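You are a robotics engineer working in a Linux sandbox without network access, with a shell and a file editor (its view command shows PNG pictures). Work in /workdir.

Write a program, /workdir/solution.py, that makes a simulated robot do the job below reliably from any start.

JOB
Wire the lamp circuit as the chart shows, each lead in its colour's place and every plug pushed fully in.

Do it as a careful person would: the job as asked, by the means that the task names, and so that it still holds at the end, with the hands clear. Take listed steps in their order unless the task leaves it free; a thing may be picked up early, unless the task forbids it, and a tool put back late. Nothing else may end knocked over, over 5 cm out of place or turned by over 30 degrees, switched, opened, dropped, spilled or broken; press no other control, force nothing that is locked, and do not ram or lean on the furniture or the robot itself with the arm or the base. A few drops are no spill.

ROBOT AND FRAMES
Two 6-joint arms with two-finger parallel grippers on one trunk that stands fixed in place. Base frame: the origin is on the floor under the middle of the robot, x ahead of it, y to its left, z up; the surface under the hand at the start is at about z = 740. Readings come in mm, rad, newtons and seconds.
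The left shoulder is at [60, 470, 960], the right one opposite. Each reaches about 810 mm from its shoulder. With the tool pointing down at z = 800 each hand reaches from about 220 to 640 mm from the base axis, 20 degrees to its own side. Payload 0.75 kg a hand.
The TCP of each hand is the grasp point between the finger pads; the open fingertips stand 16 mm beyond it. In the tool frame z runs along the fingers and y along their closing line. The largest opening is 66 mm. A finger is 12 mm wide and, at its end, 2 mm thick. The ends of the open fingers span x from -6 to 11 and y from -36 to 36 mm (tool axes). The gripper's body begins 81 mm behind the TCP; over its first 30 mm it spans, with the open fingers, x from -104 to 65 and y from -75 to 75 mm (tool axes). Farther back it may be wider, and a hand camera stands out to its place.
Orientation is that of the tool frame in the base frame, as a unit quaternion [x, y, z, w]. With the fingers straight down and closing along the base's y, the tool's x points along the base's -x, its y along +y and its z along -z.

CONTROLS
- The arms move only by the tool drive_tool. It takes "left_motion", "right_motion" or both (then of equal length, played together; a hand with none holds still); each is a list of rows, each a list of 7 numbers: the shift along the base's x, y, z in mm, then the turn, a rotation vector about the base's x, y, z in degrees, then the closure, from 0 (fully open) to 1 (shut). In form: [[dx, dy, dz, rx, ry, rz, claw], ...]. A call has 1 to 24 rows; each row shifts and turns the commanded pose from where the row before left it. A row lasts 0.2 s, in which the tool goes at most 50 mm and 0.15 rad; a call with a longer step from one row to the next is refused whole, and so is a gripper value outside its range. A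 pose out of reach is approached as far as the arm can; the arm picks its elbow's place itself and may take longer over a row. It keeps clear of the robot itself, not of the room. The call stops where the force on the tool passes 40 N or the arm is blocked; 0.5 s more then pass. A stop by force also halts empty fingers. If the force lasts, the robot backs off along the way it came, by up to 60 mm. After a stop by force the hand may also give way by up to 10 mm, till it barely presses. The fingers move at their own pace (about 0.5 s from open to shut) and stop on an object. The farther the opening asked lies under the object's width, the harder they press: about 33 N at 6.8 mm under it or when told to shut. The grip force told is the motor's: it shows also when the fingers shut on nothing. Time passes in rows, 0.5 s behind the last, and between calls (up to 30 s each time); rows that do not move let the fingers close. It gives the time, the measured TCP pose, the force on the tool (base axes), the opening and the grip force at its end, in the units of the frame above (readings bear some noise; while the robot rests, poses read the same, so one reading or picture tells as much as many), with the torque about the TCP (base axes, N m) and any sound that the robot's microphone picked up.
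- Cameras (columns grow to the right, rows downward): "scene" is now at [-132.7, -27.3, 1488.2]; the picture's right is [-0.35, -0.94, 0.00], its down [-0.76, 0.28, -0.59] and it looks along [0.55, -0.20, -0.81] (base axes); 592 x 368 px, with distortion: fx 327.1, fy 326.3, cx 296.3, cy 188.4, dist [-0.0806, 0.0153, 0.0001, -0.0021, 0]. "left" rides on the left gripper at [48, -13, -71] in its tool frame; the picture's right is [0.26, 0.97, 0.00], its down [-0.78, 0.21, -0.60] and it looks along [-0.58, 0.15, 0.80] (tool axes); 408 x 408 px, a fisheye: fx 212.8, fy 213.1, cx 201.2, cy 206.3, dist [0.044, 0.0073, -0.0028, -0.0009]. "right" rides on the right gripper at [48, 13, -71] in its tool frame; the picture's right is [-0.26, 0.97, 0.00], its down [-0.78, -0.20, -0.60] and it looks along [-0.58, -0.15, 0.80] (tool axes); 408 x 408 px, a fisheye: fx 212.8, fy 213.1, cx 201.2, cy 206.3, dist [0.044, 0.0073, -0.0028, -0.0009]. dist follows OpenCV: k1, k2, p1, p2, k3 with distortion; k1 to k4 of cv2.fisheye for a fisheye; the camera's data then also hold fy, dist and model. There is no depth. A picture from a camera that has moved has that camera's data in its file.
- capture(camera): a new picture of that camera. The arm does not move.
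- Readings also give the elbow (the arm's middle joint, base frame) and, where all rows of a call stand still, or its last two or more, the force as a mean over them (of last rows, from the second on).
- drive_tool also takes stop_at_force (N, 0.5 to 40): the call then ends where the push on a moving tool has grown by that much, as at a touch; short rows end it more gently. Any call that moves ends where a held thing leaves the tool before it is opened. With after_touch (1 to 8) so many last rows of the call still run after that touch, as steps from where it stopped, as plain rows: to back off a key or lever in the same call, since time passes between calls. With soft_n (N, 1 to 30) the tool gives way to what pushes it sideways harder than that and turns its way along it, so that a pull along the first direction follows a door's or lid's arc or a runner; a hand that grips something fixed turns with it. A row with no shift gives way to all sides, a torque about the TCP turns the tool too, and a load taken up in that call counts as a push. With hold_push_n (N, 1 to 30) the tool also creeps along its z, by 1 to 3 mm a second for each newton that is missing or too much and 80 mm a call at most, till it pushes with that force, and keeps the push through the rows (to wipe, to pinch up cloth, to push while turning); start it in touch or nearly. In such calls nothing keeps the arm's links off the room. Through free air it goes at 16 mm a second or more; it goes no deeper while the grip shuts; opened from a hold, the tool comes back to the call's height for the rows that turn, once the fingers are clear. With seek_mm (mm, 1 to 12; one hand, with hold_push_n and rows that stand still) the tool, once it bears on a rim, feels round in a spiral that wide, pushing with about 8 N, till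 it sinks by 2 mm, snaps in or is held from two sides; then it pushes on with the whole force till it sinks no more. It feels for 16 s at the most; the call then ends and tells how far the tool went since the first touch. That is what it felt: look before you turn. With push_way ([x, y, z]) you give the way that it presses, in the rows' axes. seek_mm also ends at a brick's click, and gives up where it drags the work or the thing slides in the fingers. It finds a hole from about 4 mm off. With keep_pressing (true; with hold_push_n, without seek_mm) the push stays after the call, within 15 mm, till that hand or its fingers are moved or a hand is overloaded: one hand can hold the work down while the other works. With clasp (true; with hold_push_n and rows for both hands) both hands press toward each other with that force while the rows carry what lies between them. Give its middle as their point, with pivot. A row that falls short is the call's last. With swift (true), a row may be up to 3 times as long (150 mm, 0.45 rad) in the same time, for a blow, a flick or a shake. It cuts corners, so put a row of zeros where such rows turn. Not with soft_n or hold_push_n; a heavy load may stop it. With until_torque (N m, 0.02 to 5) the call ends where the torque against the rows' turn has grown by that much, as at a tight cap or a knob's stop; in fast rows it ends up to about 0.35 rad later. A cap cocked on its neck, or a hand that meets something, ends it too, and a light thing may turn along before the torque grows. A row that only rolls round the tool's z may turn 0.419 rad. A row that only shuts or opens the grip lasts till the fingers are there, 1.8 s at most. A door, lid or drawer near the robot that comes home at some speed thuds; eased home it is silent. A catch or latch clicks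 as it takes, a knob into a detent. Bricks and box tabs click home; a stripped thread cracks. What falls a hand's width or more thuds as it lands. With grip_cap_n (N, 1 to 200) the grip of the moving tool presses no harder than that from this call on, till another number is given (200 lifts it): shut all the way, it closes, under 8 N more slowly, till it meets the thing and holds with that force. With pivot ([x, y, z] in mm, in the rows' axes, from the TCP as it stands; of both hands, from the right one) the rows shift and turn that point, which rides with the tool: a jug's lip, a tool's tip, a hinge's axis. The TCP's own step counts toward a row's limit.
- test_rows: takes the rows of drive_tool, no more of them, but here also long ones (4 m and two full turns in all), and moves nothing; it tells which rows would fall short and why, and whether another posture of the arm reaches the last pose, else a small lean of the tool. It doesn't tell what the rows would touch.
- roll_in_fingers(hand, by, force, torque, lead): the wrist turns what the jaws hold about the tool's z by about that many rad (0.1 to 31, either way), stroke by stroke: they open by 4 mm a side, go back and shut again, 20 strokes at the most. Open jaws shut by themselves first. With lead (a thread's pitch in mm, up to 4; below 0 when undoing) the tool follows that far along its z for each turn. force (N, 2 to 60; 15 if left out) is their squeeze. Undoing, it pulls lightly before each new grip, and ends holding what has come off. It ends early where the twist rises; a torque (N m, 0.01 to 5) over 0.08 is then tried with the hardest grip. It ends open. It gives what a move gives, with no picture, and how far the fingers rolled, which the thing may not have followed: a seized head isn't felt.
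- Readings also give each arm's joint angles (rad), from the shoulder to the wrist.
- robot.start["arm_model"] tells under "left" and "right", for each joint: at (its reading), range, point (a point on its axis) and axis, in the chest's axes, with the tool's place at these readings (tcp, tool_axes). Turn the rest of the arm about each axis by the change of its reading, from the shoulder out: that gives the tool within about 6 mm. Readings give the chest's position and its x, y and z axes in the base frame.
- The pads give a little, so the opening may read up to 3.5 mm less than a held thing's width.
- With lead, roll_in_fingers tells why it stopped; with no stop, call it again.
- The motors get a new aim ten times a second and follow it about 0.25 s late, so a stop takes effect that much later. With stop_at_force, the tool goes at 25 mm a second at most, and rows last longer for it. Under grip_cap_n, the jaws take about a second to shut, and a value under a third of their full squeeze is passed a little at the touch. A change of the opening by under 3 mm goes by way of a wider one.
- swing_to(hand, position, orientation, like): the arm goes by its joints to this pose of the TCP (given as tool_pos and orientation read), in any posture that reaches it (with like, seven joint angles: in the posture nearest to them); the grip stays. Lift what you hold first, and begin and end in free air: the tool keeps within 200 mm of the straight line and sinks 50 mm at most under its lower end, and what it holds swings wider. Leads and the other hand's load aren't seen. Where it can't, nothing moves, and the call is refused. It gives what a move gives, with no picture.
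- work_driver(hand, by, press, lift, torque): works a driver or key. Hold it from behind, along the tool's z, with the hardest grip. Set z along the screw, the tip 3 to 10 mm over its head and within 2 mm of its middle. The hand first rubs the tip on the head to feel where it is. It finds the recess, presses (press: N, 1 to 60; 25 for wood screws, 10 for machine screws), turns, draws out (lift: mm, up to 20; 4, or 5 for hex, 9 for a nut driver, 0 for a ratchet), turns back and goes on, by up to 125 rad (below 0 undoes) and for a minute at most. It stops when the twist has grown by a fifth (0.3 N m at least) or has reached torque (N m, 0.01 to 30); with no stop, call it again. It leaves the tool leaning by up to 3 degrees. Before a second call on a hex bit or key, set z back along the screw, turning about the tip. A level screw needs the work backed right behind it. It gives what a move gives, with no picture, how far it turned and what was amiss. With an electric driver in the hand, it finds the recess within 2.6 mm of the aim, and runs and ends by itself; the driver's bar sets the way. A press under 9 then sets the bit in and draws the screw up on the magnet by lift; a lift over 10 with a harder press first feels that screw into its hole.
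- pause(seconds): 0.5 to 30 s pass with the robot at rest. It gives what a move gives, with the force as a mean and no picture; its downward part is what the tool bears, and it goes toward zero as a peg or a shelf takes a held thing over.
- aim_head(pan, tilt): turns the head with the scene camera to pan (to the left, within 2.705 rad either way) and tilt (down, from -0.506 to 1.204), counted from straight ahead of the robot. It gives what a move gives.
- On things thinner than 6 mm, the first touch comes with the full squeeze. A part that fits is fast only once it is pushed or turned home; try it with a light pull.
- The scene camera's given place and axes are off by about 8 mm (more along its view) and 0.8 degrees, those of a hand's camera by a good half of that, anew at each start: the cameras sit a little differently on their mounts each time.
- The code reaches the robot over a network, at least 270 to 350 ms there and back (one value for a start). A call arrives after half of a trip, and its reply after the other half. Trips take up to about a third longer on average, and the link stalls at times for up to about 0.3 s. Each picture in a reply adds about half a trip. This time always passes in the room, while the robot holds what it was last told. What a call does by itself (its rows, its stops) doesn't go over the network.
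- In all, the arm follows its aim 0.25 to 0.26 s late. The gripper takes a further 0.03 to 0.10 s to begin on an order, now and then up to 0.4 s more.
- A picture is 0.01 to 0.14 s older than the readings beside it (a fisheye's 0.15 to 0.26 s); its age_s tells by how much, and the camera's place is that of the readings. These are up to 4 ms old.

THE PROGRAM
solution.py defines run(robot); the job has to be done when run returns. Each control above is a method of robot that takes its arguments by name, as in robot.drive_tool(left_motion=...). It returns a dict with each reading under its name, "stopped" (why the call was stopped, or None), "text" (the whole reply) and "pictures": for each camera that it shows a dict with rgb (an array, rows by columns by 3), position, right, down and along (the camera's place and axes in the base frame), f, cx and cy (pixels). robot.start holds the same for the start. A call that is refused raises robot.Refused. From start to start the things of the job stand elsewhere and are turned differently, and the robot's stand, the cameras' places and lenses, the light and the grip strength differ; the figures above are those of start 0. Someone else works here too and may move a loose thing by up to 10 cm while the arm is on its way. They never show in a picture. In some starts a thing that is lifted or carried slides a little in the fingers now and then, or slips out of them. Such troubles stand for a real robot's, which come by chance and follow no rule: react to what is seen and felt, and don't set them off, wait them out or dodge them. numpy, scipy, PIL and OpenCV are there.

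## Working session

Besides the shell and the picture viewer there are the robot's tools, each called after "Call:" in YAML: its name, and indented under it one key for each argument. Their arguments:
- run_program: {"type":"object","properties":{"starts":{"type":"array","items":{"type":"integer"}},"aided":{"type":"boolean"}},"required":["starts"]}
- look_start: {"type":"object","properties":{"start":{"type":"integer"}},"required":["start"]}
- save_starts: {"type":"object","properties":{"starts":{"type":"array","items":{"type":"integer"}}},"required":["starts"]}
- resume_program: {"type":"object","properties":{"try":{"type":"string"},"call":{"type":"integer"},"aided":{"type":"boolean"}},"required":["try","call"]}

Start 0 reads:
time_s: 0.0
left_tool_pos: [330.1, 125.7, 998.1]
left_orientation: [0.003, 1.0, 0.009, -0.007]
left_wrist_force: [-0.4, 0.1, -0.5]
left_moment: [-0.03, -0.03, 0.0]
left_gripper_width: 66.0
left_finger_force: 0.0
left_joint angles: [0.906, 0.293, 0.0, 1.384, 0.0, 1.487, 0.901]
left_elbow: [150.7, 356.8, 1229.8]
right_tool_pos: [320.6, -148.7, 1064.1]
right_orientation: [-0.001, 1.0, -0.008, -0.007]
right_wrist_force: [0.5, 0.5, -0.2]
right_moment: [0.01, 0.01, 0.01]
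right_gripper_width: 65.9
right_finger_force: 0.0
right_joint angles: [0.888, 0.202, 0.0, 1.295, 0.002, 1.665, 0.885]
right_elbow: [134.1, -378.4, 1239.1]
chest position: [-0.1, 0.0, 960.1]
chest axes: [[1.0, 0.0, 0.0], [0.0, 1.0, 0.0], [0.0, 0.0, 1.0]]
head pan, tilt: [-0.353, 0.944]
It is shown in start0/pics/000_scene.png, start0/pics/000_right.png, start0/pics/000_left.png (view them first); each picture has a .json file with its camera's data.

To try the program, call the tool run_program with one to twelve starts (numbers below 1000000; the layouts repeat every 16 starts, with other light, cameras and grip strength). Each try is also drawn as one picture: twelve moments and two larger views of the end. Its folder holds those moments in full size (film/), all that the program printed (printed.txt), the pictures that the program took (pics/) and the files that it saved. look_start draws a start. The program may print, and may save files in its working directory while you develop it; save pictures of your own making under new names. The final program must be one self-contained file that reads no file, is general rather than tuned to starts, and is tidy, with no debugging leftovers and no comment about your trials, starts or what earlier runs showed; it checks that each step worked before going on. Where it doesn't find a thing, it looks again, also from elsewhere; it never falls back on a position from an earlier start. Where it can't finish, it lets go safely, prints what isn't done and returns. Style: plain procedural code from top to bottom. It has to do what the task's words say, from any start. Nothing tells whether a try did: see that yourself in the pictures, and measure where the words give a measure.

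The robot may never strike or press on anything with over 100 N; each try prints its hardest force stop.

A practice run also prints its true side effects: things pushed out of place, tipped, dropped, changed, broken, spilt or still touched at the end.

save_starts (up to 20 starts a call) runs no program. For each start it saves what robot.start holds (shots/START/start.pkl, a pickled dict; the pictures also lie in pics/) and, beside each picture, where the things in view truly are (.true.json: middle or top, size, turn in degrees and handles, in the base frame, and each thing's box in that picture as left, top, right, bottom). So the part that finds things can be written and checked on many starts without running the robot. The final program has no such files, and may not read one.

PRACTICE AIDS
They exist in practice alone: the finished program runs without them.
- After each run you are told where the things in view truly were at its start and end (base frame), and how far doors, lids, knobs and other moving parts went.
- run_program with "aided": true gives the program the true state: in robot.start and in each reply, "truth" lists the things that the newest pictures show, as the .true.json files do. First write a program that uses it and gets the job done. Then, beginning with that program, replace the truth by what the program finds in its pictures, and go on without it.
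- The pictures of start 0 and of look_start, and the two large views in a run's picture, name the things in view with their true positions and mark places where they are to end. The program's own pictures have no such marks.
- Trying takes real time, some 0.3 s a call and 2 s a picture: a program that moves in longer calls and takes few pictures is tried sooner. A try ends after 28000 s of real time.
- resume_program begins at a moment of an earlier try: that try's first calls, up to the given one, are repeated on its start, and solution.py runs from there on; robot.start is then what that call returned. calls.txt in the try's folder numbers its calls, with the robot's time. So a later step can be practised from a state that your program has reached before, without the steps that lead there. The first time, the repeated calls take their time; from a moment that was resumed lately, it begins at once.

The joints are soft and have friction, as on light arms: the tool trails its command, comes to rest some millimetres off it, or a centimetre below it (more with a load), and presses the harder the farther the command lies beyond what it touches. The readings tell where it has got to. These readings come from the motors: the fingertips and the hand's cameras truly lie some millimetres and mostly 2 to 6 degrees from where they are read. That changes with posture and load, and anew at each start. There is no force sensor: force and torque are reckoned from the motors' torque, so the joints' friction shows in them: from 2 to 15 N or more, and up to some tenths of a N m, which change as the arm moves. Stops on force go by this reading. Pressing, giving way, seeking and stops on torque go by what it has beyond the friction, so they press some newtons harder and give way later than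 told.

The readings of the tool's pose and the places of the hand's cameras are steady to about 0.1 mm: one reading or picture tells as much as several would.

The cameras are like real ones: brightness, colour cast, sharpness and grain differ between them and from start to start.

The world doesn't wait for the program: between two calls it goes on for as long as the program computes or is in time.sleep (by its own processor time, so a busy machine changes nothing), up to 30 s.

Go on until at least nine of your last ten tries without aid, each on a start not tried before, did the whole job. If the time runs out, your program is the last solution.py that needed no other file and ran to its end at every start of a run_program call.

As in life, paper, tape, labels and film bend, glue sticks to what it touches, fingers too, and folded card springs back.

```bash
cd /workdir; ls -laR . | head -50; nproc; free -g; python3 -V; cat start0/pics/*.json
```

```text
.:
total 16
drwxr-xr-x  4 agent agent 4096 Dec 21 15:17 .
drwxr-xr-x 22 root  root  4096 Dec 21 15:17 ..
drwxr-xr-x  2 agent agent 4096 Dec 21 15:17 pics
drwxr-xr-x  3 agent agent 4096 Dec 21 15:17 start0

./pics:
total 8
drwxr-xr-x 2 agent agent 4096 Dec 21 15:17 .
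drwxr-xr-x 4 agent agent 4096 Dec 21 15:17 ..

./start0:
total 12
drwxr-xr-x 3 agent agent 4096 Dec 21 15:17 .
drwxr-xr-x 4 agent agent 4096 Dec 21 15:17 ..
drwxr-xr-x 2 agent agent 4096 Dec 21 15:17 pics

./start0/pics:
total 776
drwxr-xr-x 2 agent agent   4096 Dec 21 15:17 .
drwxr-xr-x 3 agent agent   4096 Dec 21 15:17 ..
-rw-r--r-- 1 agent agent    272 Jan  1  1970 000_left.json
-rw-r--r-- 1 agent agent 226607 Jan  1  1970 000_left.png
-rw-r--r-- 1 agent agent    275 Jan  1  1970 000_right.json
-rw-r--r-- 1 agent agent 237052 Jan  1  1970 000_right.png
-rw-r--r-- 1 agent agent    277 Jan  1  1970 000_scene.json
-rw-r--r-- 1 agent agent 304875 Jan  1  1970 000_scene.png
2
               total        used        free      shared  buff/cache   available
Mem:               3           0           3           0           0           3
Swap:              0           0           0
Python 3.13.15
{"position": [283.0, 111.7, 1070.4], "right": [-0.2511, 0.9677, 0.0205], "down": [0.7856, 0.1914, 0.5884], "along": [0.5656, 0.1638, -0.8083], "f": 212.8, "cx": 201.2, "cy": 206.3, "fy": 213.1, "dist": [0.044, 0.0073, -0.0028, -0.0009], "model": "fisheye", "age_s": 0.202}{"position": [274.0, -133.9, 1135.8], "right": [0.2535, 0.9671, -0.0202], "down": [0.7849, -0.1934, 0.5887], "along": [0.5655, -0.1651, -0.8081], "f": 212.8, "cx": 201.2, "cy": 206.3, "fy": 213.1, "dist": [0.044, 0.0073, -0.0028, -0.0009], "model": "fisheye", "age_s": 0.197}{"position": [-132.7, -27.3, 1488.2], "right": [-0.3451, -0.9386, 0.0], "down": [-0.7607, 0.2797, -0.5857], "along": [0.5497, -0.2021, -0.8105], "f": 327.1, "cx": 296.3, "cy": 188.4, "fy": 326.3, "dist": [-0.0806, 0.0153, 0.0001, -0.0021, 0], "model": "radial", "age_s": 0.037}
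```

View /workdir/start0/pics/000_scene.png

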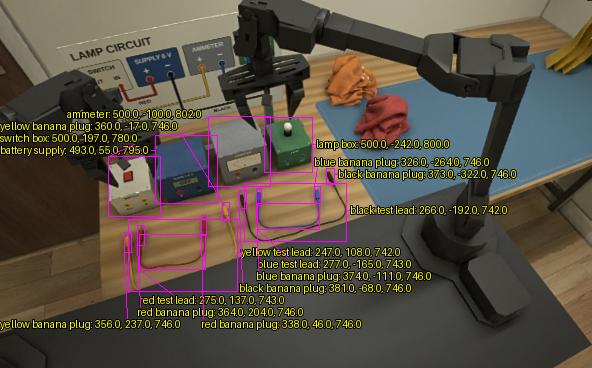

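View /workdir/start0/pics/000_right.png

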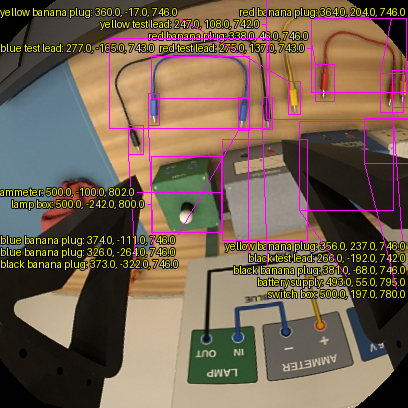

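View /workdir/start0/pics/000_left.png

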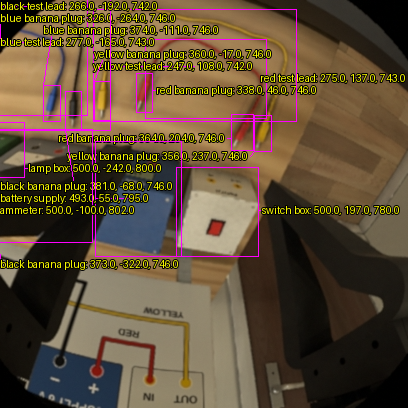

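Call:
save_starts:
  starts: [0,1,2,3,4,5,6,7,8,9,10,11,12,13,14,15]

```text
shots/0: start.pkl, pics/000_scene.true.json, pics/000_right.true.json, pics/000_left.true.json
shots/1: start.pkl, pics/000_scene.true.json, pics/000_right.true.json, pics/000_left.true.json
shots/2: start.pkl, pics/000_scene.true.json, pics/000_right.true.json, pics/000_left.true.json
shots/3: start.pkl, pics/000_scene.true.json, pics/000_right.true.json, pics/000_left.true.json
shots/4: start.pkl, pics/000_scene.true.json, pics/000_right.true.json, pics/000_left.true.json
shots/5: start.pkl, pics/000_scene.true.json, pics/000_right.true.json, pics/000_left.true.json
shots/6: start.pkl, pics/000_scene.true.json, pics/000_right.true.json, pics/000_left.true.json
shots/7: start.pkl, pics/000_scene.true.json, pics/000_right.true.json, pics/000_left.true.json
shots/8: start.pkl, pics/000_scene.true.json, pics/000_right.true.json, pics/000_left.true.json
shots/9: start.pkl, pics/000_scene.true.json, pics/000_right.true.json, pics/000_left.true.json
shots/10: start.pkl, pics/000_scene.true.json, pics/000_right.true.json, pics/000_left.true.json
shots/11: start.pkl, pics/000_scene.true.json, pics/000_right.true.json, pics/000_left.true.json
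shots/12: start.pkl, pics/000_scene.true.json, pics/000_right.true.json, pics/000_left.true.json
shots/13: start.pkl, pics/000_scene.true.json, pics/000_right.true.json, pics/000_left.true.json
shots/14: start.pkl, pics/000_scene.true.json, pics/000_right.true.json, pics/000_left.true.json
shots/15: start.pkl, pics/000_scene.true.json, pics/000_right.true.json, pics/000_left.true.json
```

Call:
look_start:
  start: 1

```text
time_s: 0.0
left_tool_pos: [420.8, 349.2, 1036.0]
left_orientation: [0.001, 1.0, 0.004, -0.01]
left_wrist_force: [0.2, 0.2, 0.5]
left_moment: [-0.04, -0.02, -0.04]
left_gripper_width: 66.0
left_finger_force: 0.0
left_joint angles: [0.325, 0.087, 0.0, 1.543, -0.002, 1.534, 0.321]
left_elbow: [142.0, 445.2, 1255.3]
right_tool_pos: [345.9, -62.9, 996.9]
right_orientation: [-0.003, 1.0, -0.01, -0.007]
right_wrist_force: [-0.2, -0.4, -0.2]
right_moment: [0.04, 0.01, 0.03]
right_gripper_width: 66.1
right_finger_force: 0.1
right_joint angles: [0.958, 0.527, 0.0, 1.019, 0.0, 1.62, 0.951]
right_elbow: [175.6, -304.4, 1185.2]
chest position: [-0.1, -0.1, 959.9]
chest axes: [[1.0, 0.0, 0.0], [0.0, 1.0, 0.0], [0.0, 0.0, 1.0]]
head pan, tilt: [-0.066, 0.782]
pictures: runs/002_start1/pics/000_scene.png, runs/002_start1/pics/000_right.png, runs/002_start1/pics/000_left.png
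```

```bash
cd /workdir; ls shots/0 shots/0/pics; cat shots/0/pics/000_scene.true.json; echo; python3 -c "
import pickle
s=pickle.load(open('shots/0/start.pkl','rb'))
for k,v in s.items():
    if k=='pictures':
        for c,p in v.items(): print(c,{kk:(vv if kk!='rgb' else vv.shape) for kk,vv in p.items()})
    else: print(k,':',v)
"; pip list 2>/dev/null
```

```text
shots/0:
pics
start.pkl

shots/0/pics:
000_left.json
000_left.png
000_left.true.json
000_right.json
000_right.png
000_right.true.json
000_scene.json
000_scene.png
000_scene.true.json
{"time_s": 0.0, "things": [{"name": "red test lead", "centre": [275.0, 137.0, 743.0], "corners": [[257.0, 70.0, 742.0], [310.0, 51.0, 746.0], [336.0, 209.0, 746.0], [278.0, 208.0, 742.0]], "top_z": 746.0, "box": [139, 234, 205, 269]}, {"name": "red banana plug", "centre": [364.0, 204.0, 746.0], "size": [12.0, 12.0, 59.0], "yaw": -99.0, "tilt": 90, "foot_top_z": [740.0, 752.0], "box": [137, 225, 144, 245]}, {"name": "red banana plug", "centre": [338.0, 46.0, 746.0], "size": [12.0, 12.0, 59.0], "yaw": -99.0, "tilt": 90, "foot_top_z": [740.0, 752.0], "box": [201, 215, 206, 235]}, {"name": "yellow test lead", "centre": [247.0, 108.0, 742.0], "corners": [[223.0, 227.0, 742.0], [230.0, -8.0, 742.0], [332.0, -17.0, 746.0], [327.0, 237.0, 746.0]], "top_z": 746.0, "box": [128, 219, 237, 291]}, {"name": "yellow banana plug", "centre": [356.0, 237.0, 746.0], "size": [12.0, 12.0, 59.0], "yaw": -89.0, "tilt": 90, "foot_top_z": [740.0, 752.0], "box": [124, 232, 131, 252]}, {"name": "yellow banana plug", "centre": [360.0, -17.0, 746.0], "size": [12.0, 12.0, 59.0], "yaw": -89.0, "tilt": 90, "foot_top_z": [740.0, 752.0], "box": [222, 202, 229, 220]}, {"name": "blue test lead", "centre": [277.0, -165.0, 743.0], "corners": [[249.0, -229.0, 742.0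], [299.0, -256.0, 746.0], [346.0, -103.0, 746.0], [289.0, -96.0, 742.0]], "top_z": 746.0, "box": [257, 203, 319, 229]}, {"name": "blue banana plug", "centre": [374.0, -111.0, 746.0], "size": [12.0, 12.0, 59.0], "yaw": -107.0, "tilt": 90, "foot_top_z": [740.0, 752.0], "box": [256, 188, 261, 205]}, {"name": "blue banana plug", "centre": [326.0, -264.0, 746.0], "size": [12.0, 12.0, 59.0], "yaw": -107.0, "tilt": 90, "foot_top_z": [740.0, 752.0], "box": [314, 186, 320, 203]}, {"name": "black test lead", "centre": [266.0, -192.0, 742.0], "corners": [[246.0, -311.0, 742.0], [345.0, -321.0, 746.0], [353.0, -67.0, 746.0], [252.0, -76.0, 742.0]], "top_z": 746.0, "box": [244, 183, 346, 241]}, {"name": "black banana plug", "centre": [381.0, -68.0, 746.0], "size": [12.0, 12.0, 59.0], "yaw": -92.0, "tilt": 90, "foot_top_z": [740.0, 752.0], "box": [239, 190, 246, 208]}, {"name": "black banana plug", "centre": [373.0, -322.0, 746.0], "size": [12.0, 12.0, 59.0], "yaw": -92.0, "tilt": 90, "foot_top_z": [740.0, 752.0], "box": [326, 168, 334, 184]}, {"name": "battery supply", "centre": [493.0, 55.0, 795.0], "size": [130.0, 120.0, 110.0], "yaw": -92.0, "tilt": 0, "foot_top_z": [740.0, 850.0], "box": [155, 135, 217, 203]}, {"name": "switch box", "centre": [500.0, 197.0, 780.0], "size": [104.0, 120.0, 80.0], "yaw": -90.0, "tilt": 0, "foot_top_z": [740.0, 820.0], "box": [108, 156, 160, 216]}, {"name": "ammeter", "centre": [500.0, -100.0, 802.0], "size": [130.0, 120.0, 125.0], "yaw": -90.0, "tilt": 0, "foot_top_z": [740.0, 865.0], "box": [208, 116, 270, 186]}, {"name": "lamp box", "centre": [500.0, -242.0, 800.0], "size": [104.0, 120.0, 120.0], "yaw": -90.0, "tilt": 0, "foot_top_z": [740.0, 860.0], "box": [264, 117, 312, 172]}]}
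stopped : None
text : time_s: 0.0
left_tool_pos: [330.1, 125.7, 998.1]
left_orientation: [0.003, 1.0, 0.009, -0.007]
left_wrist_force: [-0.4, 0.1, -0.5]
left_moment: [-0.03, -0.03, 0.0]
left_gripper_width: 66.0
left_finger_force: 0.0
left_joint angles: [0.906, 0.293, 0.0, 1.384, 0.0, 1.487, 0.901]
left_elbow: [150.7, 356.8, 1229.8]
right_tool_pos: [320.6, -148.7, 1064.1]
right_orientation: [-0.001, 1.0, -0.008, -0.007]
right_wrist_force: [0.5, 0.5, -0.2]
right_moment: [0.01, 0.01, 0.01]
right_gripper_width: 65.9
right_finger_force: 0.0
right_joint angles: [0.888, 0.202, 0.0, 1.295, 0.002, 1.665, 0.885]
right_elbow: [134.1, -378.4, 1239.1]
chest position: [-0.1, 0.0, 960.1]
chest axes: [[1.0, 0.0, 0.0], [0.0, 1.0, 0.0], [0.0, 0.0, 1.0]]
head pan, tilt: [-0.353, 0.944]
time_s : 0.0
left_tool_pos : [330.1, 125.7, 998.1]
left_orientation : [0.003, 1.0, 0.009, -0.007]
left_wrist_force : [-0.4, 0.1, -0.5]
left_moment : [-0.03, -0.03, 0.0]
left_gripper_width : 66.0
left_finger_force : 0.0
left_joint angles : [0.906, 0.293, 0.0, 1.384, 0.0, 1.487, 0.901]
left_elbow : [150.7, 356.8, 1229.8]
right_tool_pos : [320.6, -148.7, 1064.1]
right_orientation : [-0.001, 1.0, -0.008, -0.007]
right_wrist_force : [0.5, 0.5, -0.2]
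right_moment : [0.01, 0.01, 0.01]
right_gripper_width : 65.9
right_finger_force : 0.0
right_joint angles : [0.888, 0.202, 0.0, 1.295, 0.002, 1.665, 0.885]
right_elbow : [134.1, -378.4, 1239.1]
chest position : [-0.1, 0.0, 960.1]
chest axes : [[1.0, 0.0, 0.0], [0.0, 1.0, 0.0], [0.0, 0.0, 1.0]]
head pan, tilt : [-0.353, 0.944]
scene {'position': array([-132.7,  -27.3, 1488.2]), 'right': array([-0.3451, -0.9386,  0.    ]), 'down': array([-0.7607,  0.2797, -0.5857]), 'along': array([ 0.5497, -0.2021, -0.8105]), 'f': 327.1, 'cx': 296.3, 'cy': 188.4, 'fy': 326.3, 'dist': array([-0.0806,  0.0153,  0.0001, -0.0021,  0.    ]), 'model': 'radial', 'age_s': 0.037, 'rgb': (368, 592, 3)}
right {'position': array([ 274. , -133.9, 1135.8]), 'right': array([ 0.2535,  0.9671, -0.0202]), 'down': array([ 0.7849, -0.1934,  0.5887]), 'along': array([ 0.5655, -0.1651, -0.8081]), 'f': 212.8, 'cx': 201.2, 'cy': 206.3, 'fy': 213.1, 'dist': array([ 0.044 ,  0.0073, -0.0028, -0.0009]), 'model': 'fisheye', 'age_s': 0.197, 'rgb': (408, 408, 3)}
left {'position': array([ 283. ,  111.7, 1070.4]), 'right': array([-0.2511,  0.9677,  0.0205]), 'down': array([0.7856, 0.1914, 0.5884]), 'along': array([ 0.5656,  0.1638, -0.8083]), 'f': 212.8, 'cx': 201.2, 'cy': 206.3, 'fy': 213.1, 'dist': array([ 0.044 ,  0.0073, -0.0028, -0.0009]), 'model': 'fisheye', 'age_s': 0.202, 'rgb': (408, 408, 3)}
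arm_model : {'left': {'at': [0.90548, 0.29339, 0.0, 1.3844, 0.0007, 1.4872, 0.90007], 'range': [[-3.05433, 3.05433], [-1.81514, 1.22173], [0.0, 0.0], [0.03491, 3.10669], [-3.05433, 3.05433], [-1.8326, 2.19911], [-3.05433, 3.05433]], 'point': [[60.0, 470.0, -48.1], [60.0, 470.0, 0.0], [60.0, 470.0, 0.0], [148.7, 356.9, 270.0], [271.5, 200.5, 248.6], [332.9, 122.3, 237.9], [331.3, 124.1, 133.2]], 'axis': [[0.0, 0.0, -1.0], [0.7867, 0.6173, 0.0], [0.0, 0.0, 0.0], [0.7867, 0.6173, 0.0], [-0.6138, 0.7822, 0.1068], [0.7867, 0.6174, -0.0007], [0.015, -0.018, 0.9997]], 'slides': [False, False, False, False, False, False, False], 'tcp': [330.0, 125.8, 38.2], 'tool_axes': [[-0.9999, 0.0044, 0.0143], [0.0046, 0.9998, 0.0179], [-0.0142, 0.018, -0.9997]]}, 'right': {'at': [0.88855, 0.20298, 0.0, 1.29486, 0.0014, 1.66592, 0.88523], 'range': [[-3.05433, 3.05433], [-1.81514, 1.22173], [0.0, 0.0], [0.03491, 3.10669], [-3.05433, 3.05433], [-1.8326, 2.19911], [-3.05433, 3.05433]], 'point': [[60.0, -470.0, -48.0], [60.0, -470.0, 0.0], [60.0, -470.0, 0.0], [134.9, -377.8, 281.8], [260.7, -222.9, 296.4], [323.6, -145.5, 303.7], [322.0, -147.2, 199.0]], 'axis': [[0.0, 0.0, 1.0], [-0.7762, 0.6305, 0.0], [0.0, 0.0, 0.0], [-0.7762, 0.6305, 0.0], [0.6288, 0.7741, 0.0728], [-0.7762, 0.6304, 0.0014], [-0.015, -0.0164, -0.9998]], 'slides': [False, False, False, False, False, False, False], 'tcp': [320.6, -148.8, 104.0], 'tool_axes': [[-0.9999, -0.0025, 0.0143], [-0.0027, 0.9999, -0.0163], [-0.0142, -0.0164, -0.9998]]}}
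```

View /workdir/runs/002_start1/pics/000_scene.png

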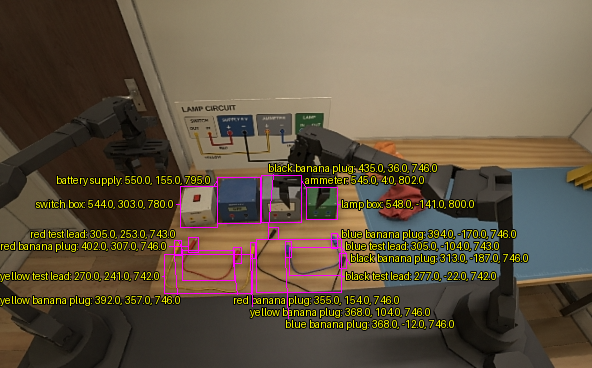

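```bash
cd /workdir; mkdir -p tmp; python3 -c "
import pickle,cv2,numpy as np,json
ims=[]
for i in range(16):
    s=pickle.load(open(f'shots/{i}/start.pkl','rb'))
    ims.append(s['pictures']['scene']['rgb'][:,:,::-1])
    t=json.load(open(f'shots/{i}/pics/000_scene.true.json'))['things']
    print(i,s['left_tool_pos'],s['right_tool_pos'],s['head pan, tilt'],s['pictures']['scene']['position'])
    print('   ',[(x['name'][:6],x['centre'],x['yaw']) for x in t if 'plug' not in x['name'] and 'lead' not in x['name']])
    print('   ',[(x['name'][:3],x['centre'][:2],x['yaw']) for x in t if 'plug' in x['name']])
cv2.imwrite('tmp/a.png',np.vstack([np.hstack(ims[i*3:i*3+3]) for i in range(3)]))
cv2.imwrite('tmp/b.png',np.vstack([np.hstack((ims+ims)[9+i*3:9+i*3+3]) for i in range(3)]))
cv2.imwrite('tmp/c.png',cv2.resize(ims[0][20:320,40:400],None,fx=4,fy=4,interpolation=cv2.INTER_CUBIC))
"
```

```text
0 [330.1, 125.7, 998.1] [320.6, -148.7, 1064.1] [-0.353, 0.944] [-132.7  -27.3 1488.2]
    [('batter', [493.0, 55.0, 795.0], -92.0), ('switch', [500.0, 197.0, 780.0], -90.0), ('ammete', [500.0, -100.0, 802.0], -90.0), ('lamp b', [500.0, -242.0, 800.0], -90.0)]
    [('red', [364.0, 204.0], -99.0), ('red', [338.0, 46.0], -99.0), ('yel', [356.0, 237.0], -89.0), ('yel', [360.0, -17.0], -89.0), ('blu', [374.0, -111.0], -107.0), ('blu', [326.0, -264.0], -107.0), ('bla', [381.0, -68.0], -92.0), ('bla', [373.0, -322.0], -92.0)]
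1 [420.8, 349.2, 1036.0] [345.9, -62.9, 996.9] [-0.066, 0.782] [-118.3   -5.9 1501.9]
    [('switch', [544.0, 303.0, 780.0], -85.0), ('ammete', [545.0, 4.0, 802.0], -91.0), ('lamp b', [548.0, -141.0, 800.0], -93.0), ('batter', [550.0, 155.0, 795.0], -90.0)]
    [('red', [402.0, 307.0], -107.0), ('red', [355.0, 154.0], -107.0), ('yel', [392.0, 357.0], -95.0), ('yel', [368.0, 104.0], -95.0), ('blu', [368.0, -12.0], -80.0), ('blu', [394.0, -170.0], -80.0), ('bla', [435.0, 36.0], -119.0), ('bla', [313.0, -187.0], -119.0)]
2 [365.2, 203.7, 1026.8] [338.8, -99.3, 1045.1] [0.319, 1.038] [-138.1   22.8 1481.1]
    [('switch', [590.0, 254.0, 780.0], -87.0), ('batter', [600.0, 105.0, 795.0], -90.0), ('ammete', [600.0, -50.0, 802.0], -90.0), ('lamp b', [592.0, -190.0, 800.0], -91.0)]
    [('red', [482.0, 253.0], -94.0), ('red', [469.0, 94.0], -94.0), ('yel', [457.0, 311.0], -84.0), ('yel', [484.0, 58.0], -84.0), ('blu', [476.0, -54.0], -107.0), ('blu', [429.0, -207.0], -107.0), ('bla', [443.0, 6.0], -89.0), ('bla', [447.0, -248.0], -89.0)]
3 [345.6, 70.3, 997.3] [369.3, -194.4, 1029.7] [-0.021, 1.061] [-136.1   -1.5 1479.5]
    [('batter', [500.0, 5.0, 795.0], -90.0), ('ammete', [493.0, -151.0, 802.0], -94.0), ('switch', [496.0, 155.0, 780.0], -92.0), ('lamp b', [500.0, -292.0, 800.0], -90.0)]
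    [('red', [367.0, 158.0], -100.0), ('red', [340.0, 0.0], -100.0), ('yel', [348.0, 207.0], -83.0), ('yel', [378.0, -45.0], -83.0), ('blu', [367.0, -155.0], -91.0), ('blu', [363.0, -315.0], -91.0), ('bla', [362.0, -123.0], -86.0), ('bla', [381.0, -377.0], -86.0)]
4 [336.6, 108.2, 1046.2] [268.6, -106.2, 1070.5] [-0.187, 1.056] [-137.   -13.2 1479.8]
    [('batter', [548.0, 53.0, 795.0], -92.0), ('switch', [543.0, 197.0, 780.0], -92.0), ('ammete', [548.0, -103.0, 802.0], -89.0), ('lamp b', [550.0, -242.0, 800.0], -90.0)]
    [('red', [396.0, 217.0], -96.0), ('red', [378.0, 57.0], -96.0), ('yel', [380.0, 270.0], -86.0), ('yel', [398.0, 16.0], -86.0), ('blu', [354.0, -71.0], -75.0), ('blu', [396.0, -226.0], -75.0), ('bla', [336.0, -29.0], -86.0), ('bla', [353.0, -283.0], -86.0)]
5 [346.1, 314.5, 1062.2] [349.4, -35.4, 996.7] [0.374, 0.962] [-134.4   28.4 1486.9]
    [('ammete', [550.0, 0.0, 802.0], -90.0), ('lamp b', [537.0, -135.0, 800.0], -89.0), ('batter', [550.0, 155.0, 795.0], -90.0), ('switch', [539.0, 297.0, 780.0], -89.0)]
    [('red', [396.0, 291.0], -90.0), ('red', [395.0, 131.0], -90.0), ('yel', [417.0, 349.0], -86.0), ('yel', [433.0, 95.0], -86.0), ('blu', [393.0, -11.0], -79.0), ('blu', [424.0, -168.0], -79.0), ('bla', [402.0, 28.0], -98.0), ('bla', [365.0, -223.0], -98.0)]
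6 [338.2, 100.2, 997.6] [259.3, -129.6, 1103.2] [-0.244, 0.831] [-123.3  -20.9 1497.8]
    [('batter', [600.0, 55.0, 795.0], -90.0), ('switch', [593.0, 194.0, 780.0], -84.0), ('ammete', [591.0, -94.0, 802.0], -90.0)]
    [('red', [410.0, 196.0], -61.0), ('red', [487.0, 56.0], -61.0), ('yel', [472.0, 243.0], -101.0), ('yel', [422.0, -6.0], -101.0), ('blu', [465.0, -133.0], -117.0), ('blu', [392.0, -276.0], -117.0), ('bla', [422.0, -74.0], -79.0), ('bla', [470.0, -324.0], -79.0)]
7 [348.5, 54.5, 997.2] [288.9, -204.6, 1111.1] [-0.096, 1.08] [-137.9   -6.6 1478.2]
    [('batter', [500.0, 5.0, 795.0], -90.0), ('switch', [487.0, 150.0, 780.0], -90.0), ('ammete', [500.0, -150.0, 802.0], -90.0), ('lamp b', [500.0, -292.0, 800.0], -90.0)]
    [('red', [382.0, 173.0], -92.0), ('red', [378.0, 13.0], -92.0), ('yel', [386.0, 225.0], -92.0), ('yel', [377.0, -29.0], -92.0), ('blu', [283.0, -132.0], -88.0), ('blu', [284.0, -292.0], -88.0), ('bla', [365.0, -76.0], -91.0), ('bla', [360.0, -330.0], -91.0)]
8 [357.8, 215.7, 1054.4] [349.4, -41.2, 997.2] [0.225, 0.949] [-130.1   17.5 1487.9]
    [('ammete', [588.0, 0.0, 802.0], -91.0), ('lamp b', [600.0, -142.0, 800.0], -90.0), ('batter', [600.0, 155.0, 795.0], -90.0), ('switch', [596.0, 297.0, 780.0], -85.0)]
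    [('red', [411.0, 295.0], -79.0), ('red', [442.0, 138.0], -79.0), ('yel', [410.0, 335.0], -78.0), ('yel', [462.0, 86.0], -78.0), ('blu', [455.0, -5.0], -97.0), ('blu', [434.0, -163.0], -97.0), ('bla', [413.0, 38.0], -85.0), ('bla', [436.0, -215.0], -85.0)]
9 [386.3, 341.0, 1106.9] [351.1, -4.3, 996.1] [0.061, 0.848] [-122.     5.2 1496.2]
    [('ammete', [493.0, 51.0, 802.0], -92.0), ('lamp b', [495.0, -90.0, 800.0], -95.0), ('batter', [500.0, 205.0, 795.0], -90.0), ('switch', [500.0, 347.0, 780.0], -90.0)]
    [('red', [339.0, 364.0], -73.0), ('red', [386.0, 211.0], -73.0), ('yel', [321.0, 409.0], -88.0), ('yel', [332.0, 155.0], -87.0), ('blu', [283.0, 71.0], -86.0), ('blu', [294.0, -89.0], -86.0), ('bla', [334.0, 118.0], -94.0), ('bla', [317.0, -135.0], -94.0)]
10 [369.4, 196.0, 998.7] [315.6, -159.8, 1071.8] [-0.354, 1.005] [-136.7  -26.  1483.6]
    [('switch', [597.0, 201.0, 780.0], -92.0), ('batter', [600.0, 55.0, 795.0], -90.0), ('ammete', [585.0, -93.0, 802.0], -90.0), ('lamp b', [600.0, -242.0, 800.0], -90.0)]
    [('red', [445.0, 196.0], -81.0), ('red', [469.0, 38.0], -81.0), ('yel', [456.0, 235.0], -89.0), ('yel', [463.0, -19.0], -89.0), ('blu', [447.0, -110.0], -103.0), ('blu', [412.0, -266.0], -103.0), ('bla', [467.0, -69.0], -94.0), ('bla', [450.0, -322.0], -94.0)]
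11 [321.5, 269.7, 1109.8] [284.8, -44.6, 1074.8] [-0.126, 0.846] [-122.4  -10.6 1496.3]
    [('ammete', [499.0, -4.0, 802.0], -89.0), ('switch', [489.0, 302.0, 780.0], -86.0), ('batter', [490.0, 161.0, 795.0], -87.0), ('lamp b', [496.0, -154.0, 800.0], -96.0)]
    [('red', [360.0, 323.0], -87.0), ('red', [368.0, 163.0], -87.0), ('yel', [360.0, 378.0], -95.0), ('yel', [339.0, 125.0], -95.0), ('blu', [314.0, 78.0], -94.0), ('blu', [314.0, -81.0], -94.0), ('bla', [382.0, 34.0], -97.0), ('bla', [350.0, -219.0], -97.0)]
12 [364.7, 389.1, 1036.6] [287.1, -5.0, 1036.1] [0.187, 1.089] [-139.5   12.8 1477.6]
    [('switch', [543.0, 345.0, 780.0], -86.0), ('ammete', [549.0, 45.0, 802.0], -91.0), ('batter', [550.0, 205.0, 795.0], -90.0), ('lamp b', [536.0, -93.0, 800.0], -88.0)]
    [('red', [374.0, 343.0], -87.0), ('red', [382.0, 183.0], -87.0), ('yel', [391.0, 379.0], -88.0), ('yel', [398.0, 125.0], -88.0), ('blu', [392.0, 57.0], -99.0), ('blu', [417.0, -85.0], -86.0), ('bla', [412.0, 92.0], -82.0), ('bla', [425.0, -161.0], -90.0)]
13 [329.8, 127.7, 1047.8] [313.4, -163.5, 1100.6] [-0.04, 1.093] [-138.6   -2.8 1477.3]
    [('batter', [500.0, 55.0, 795.0], -90.0), ('switch', [486.0, 192.0, 780.0], -92.0), ('ammete', [500.0, -100.0, 802.0], -90.0), ('lamp b', [500.0, -242.0, 800.0], -90.0)]
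    [('red', [371.0, 181.0], -117.0), ('red', [298.0, 38.0], -117.0), ('yel', [337.0, 249.0], -89.0), ('yel', [342.0, -5.0], -89.0), ('blu', [353.0, -93.0], -79.0), ('blu', [385.0, -249.0], -79.0), ('bla', [394.0, -41.0], -100.0), ('bla', [350.0, -292.0], -100.0)]
14 [278.2, 78.4, 1065.3] [338.2, -246.0, 1051.1] [-0.068, 0.963] [-129.4   -5.3 1486.7]
    [('ammete', [546.0, -147.0, 802.0], -88.0), ('lamp b', [550.0, -292.0, 800.0], -90.0), ('batter', [550.0, 5.0, 795.0], -90.0), ('switch', [550.0, 147.0, 780.0], -90.0)]
    [('red', [325.0, 124.0], -54.0), ('red', [429.0, 22.0], -45.0), ('yel', [436.0, 221.0], -91.0), ('yel', [430.0, -33.0], -91.0), ('blu', [382.0, -162.0], -85.0), ('blu', [396.0, -321.0], -85.0), ('bla', [400.0, -84.0], -112.0), ('bla', [306.0, -320.0], -112.0)]
15 [281.5, 69.2, 1070.1] [301.1, -185.3, 1105.4] [-0.213, 1.009] [-134.   -15.8 1483.3]
    [('batter', [500.0, 5.0, 795.0], -90.0), ('ammete', [493.0, -148.0, 802.0], -95.0), ('switch', [500.0, 147.0, 780.0], -90.0), ('lamp b', [494.0, -299.0, 800.0], -96.0)]
    [('red', [356.0, 129.0], -110.0), ('red', [302.0, -21.0], -110.0), ('yel', [356.0, 185.0], -101.0), ('yel', [306.0, -65.0], -101.0), ('blu', [361.0, -167.0], -94.0), ('blu', [351.0, -326.0], -94.0), ('bla', [334.0, -121.0], -96.0), ('bla', [307.0, -374.0], -96.0)]
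```

View /workdir/tmp/a.png

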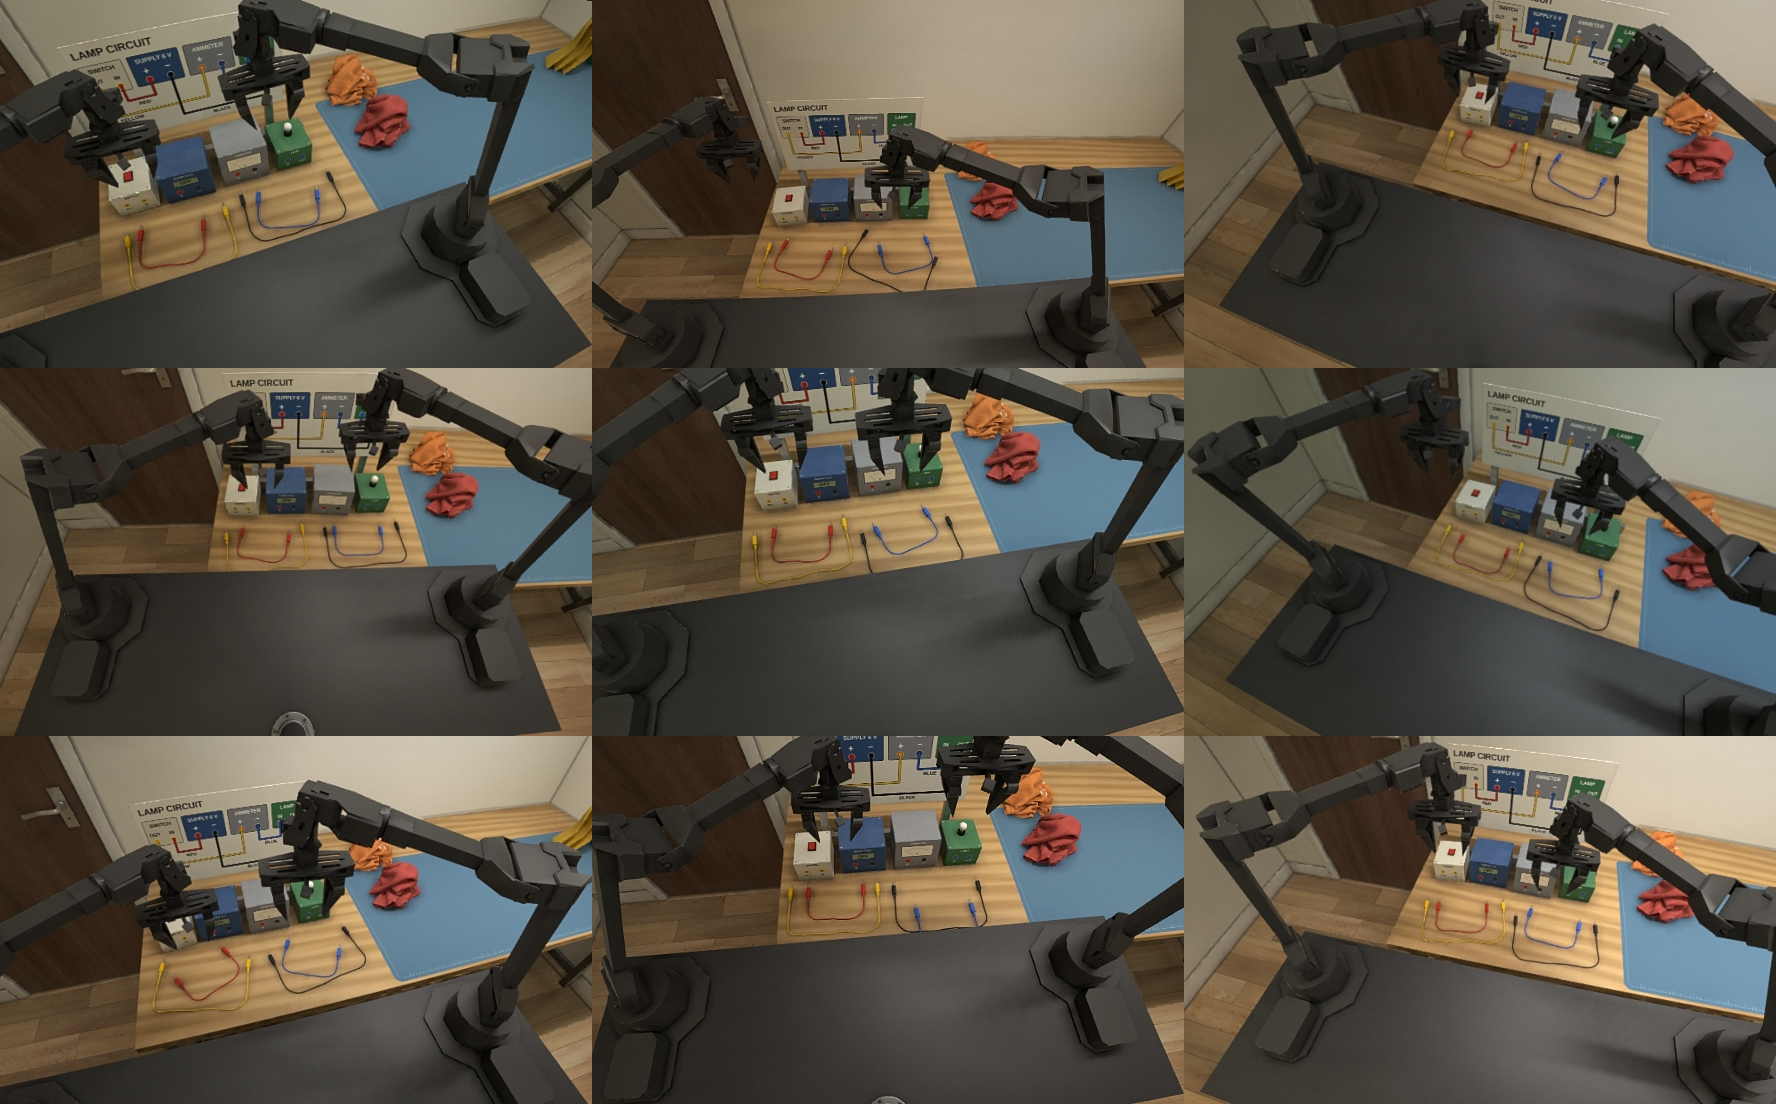

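View /workdir/tmp/c.png

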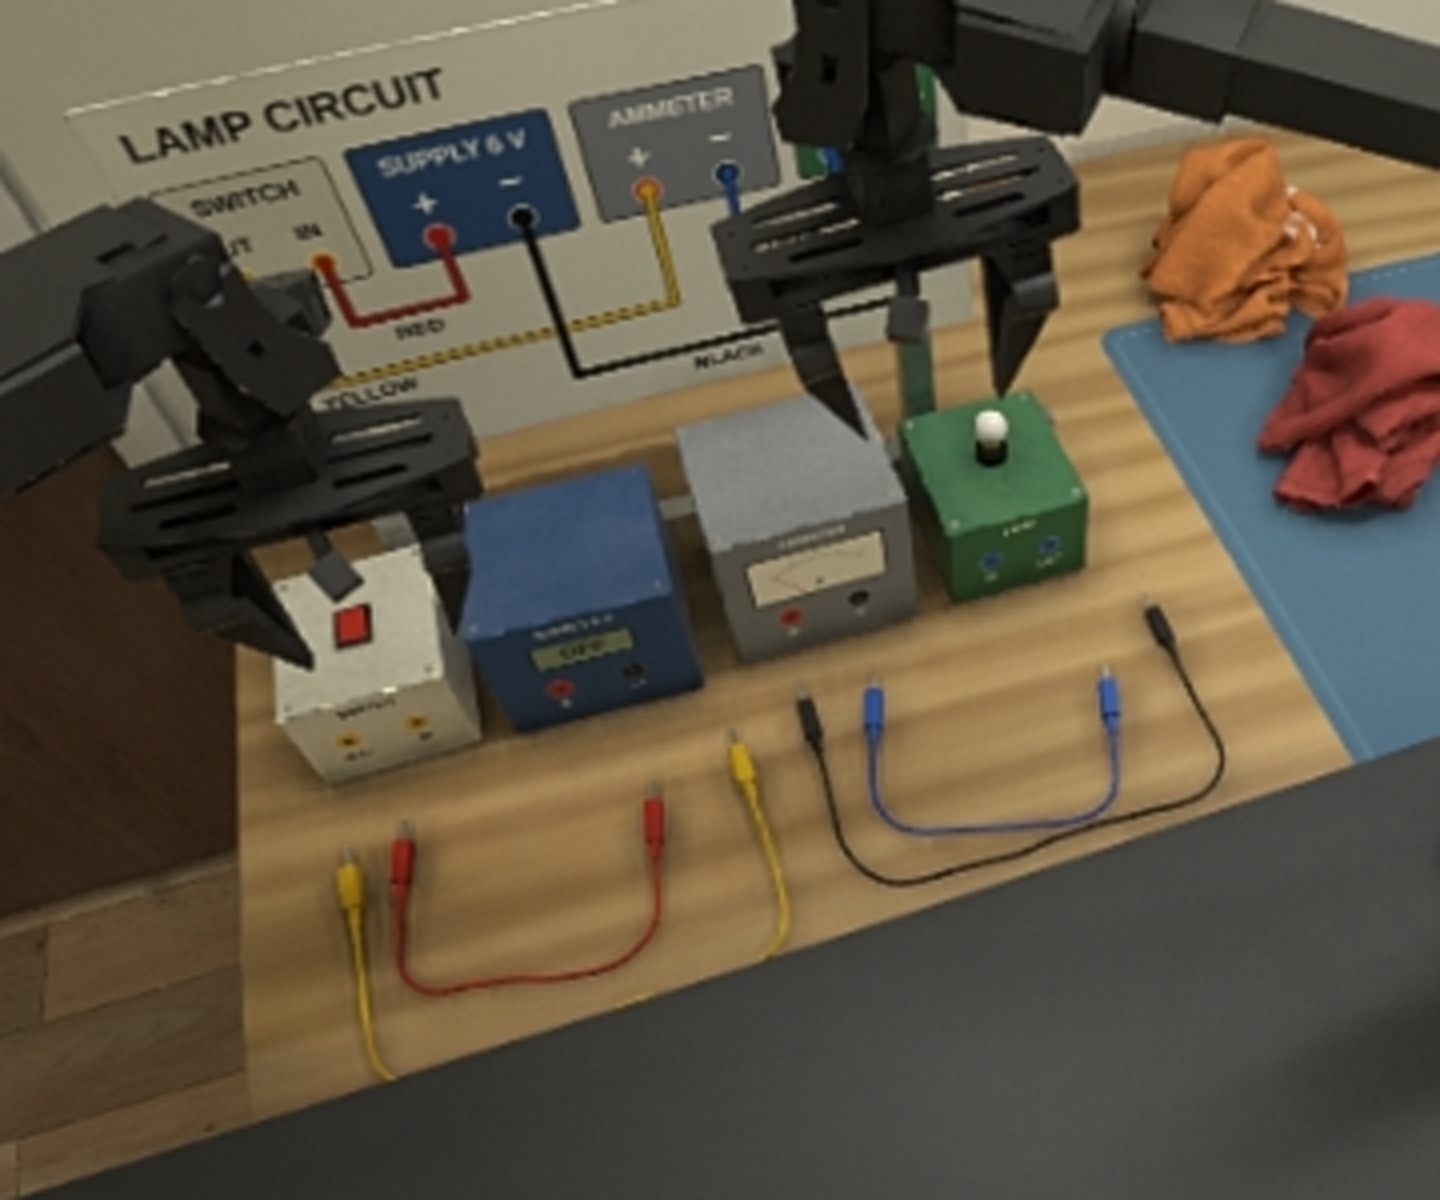

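View /workdir/tmp/b.png

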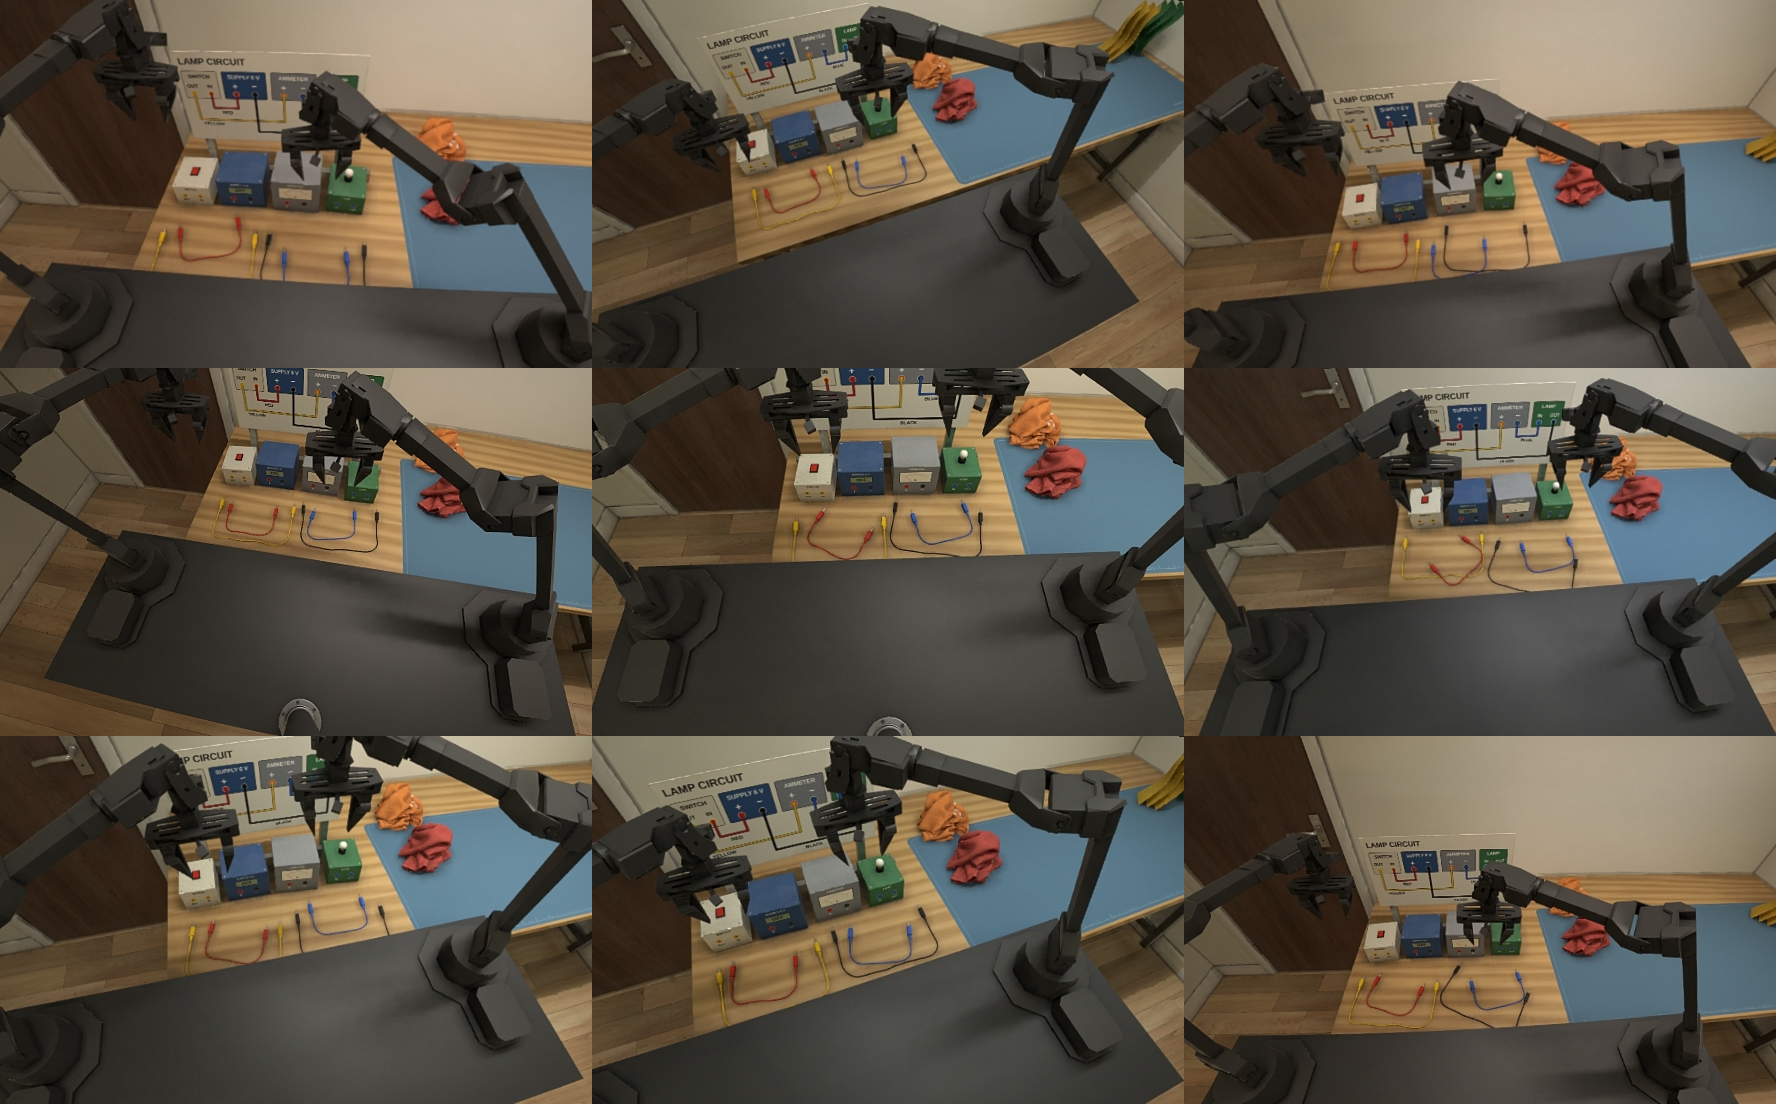

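```bash
cd /workdir; python3 -c "
import pickle,cv2,numpy as np,json
ims=[]
for i in range(16):
    s=pickle.load(open(f'shots/{i}/start.pkl','rb'))
    ims.append(np.hstack([s['pictures']['left']['rgb'][::-1,::-1,::-1],s['pictures']['right']['rgb'][::-1,::-1,::-1]]))
cv2.imwrite('tmp/a.png',np.vstack([np.hstack(ims[i*2:i*2+2]) for i in range(3)]))
"; python3 -c "import cv2,scipy,numpy;print(cv2.__version__,scipy.__version__,numpy.__version__)"; python3 -c "import matplotlib"; python3 -c "import mujoco"; which gcc
```

```text
4.12.0 1.16.1 2.3.5Traceback (most recent call last):
  File "<string>", line 1, in <module>
    import matplotlib
ModuleNotFoundError: No module named 'matplotlib'
which: no gcc in (/usr/local/sbin:/usr/local/bin:/usr/sbin:/usr/bin:/sbin:/bin)
```

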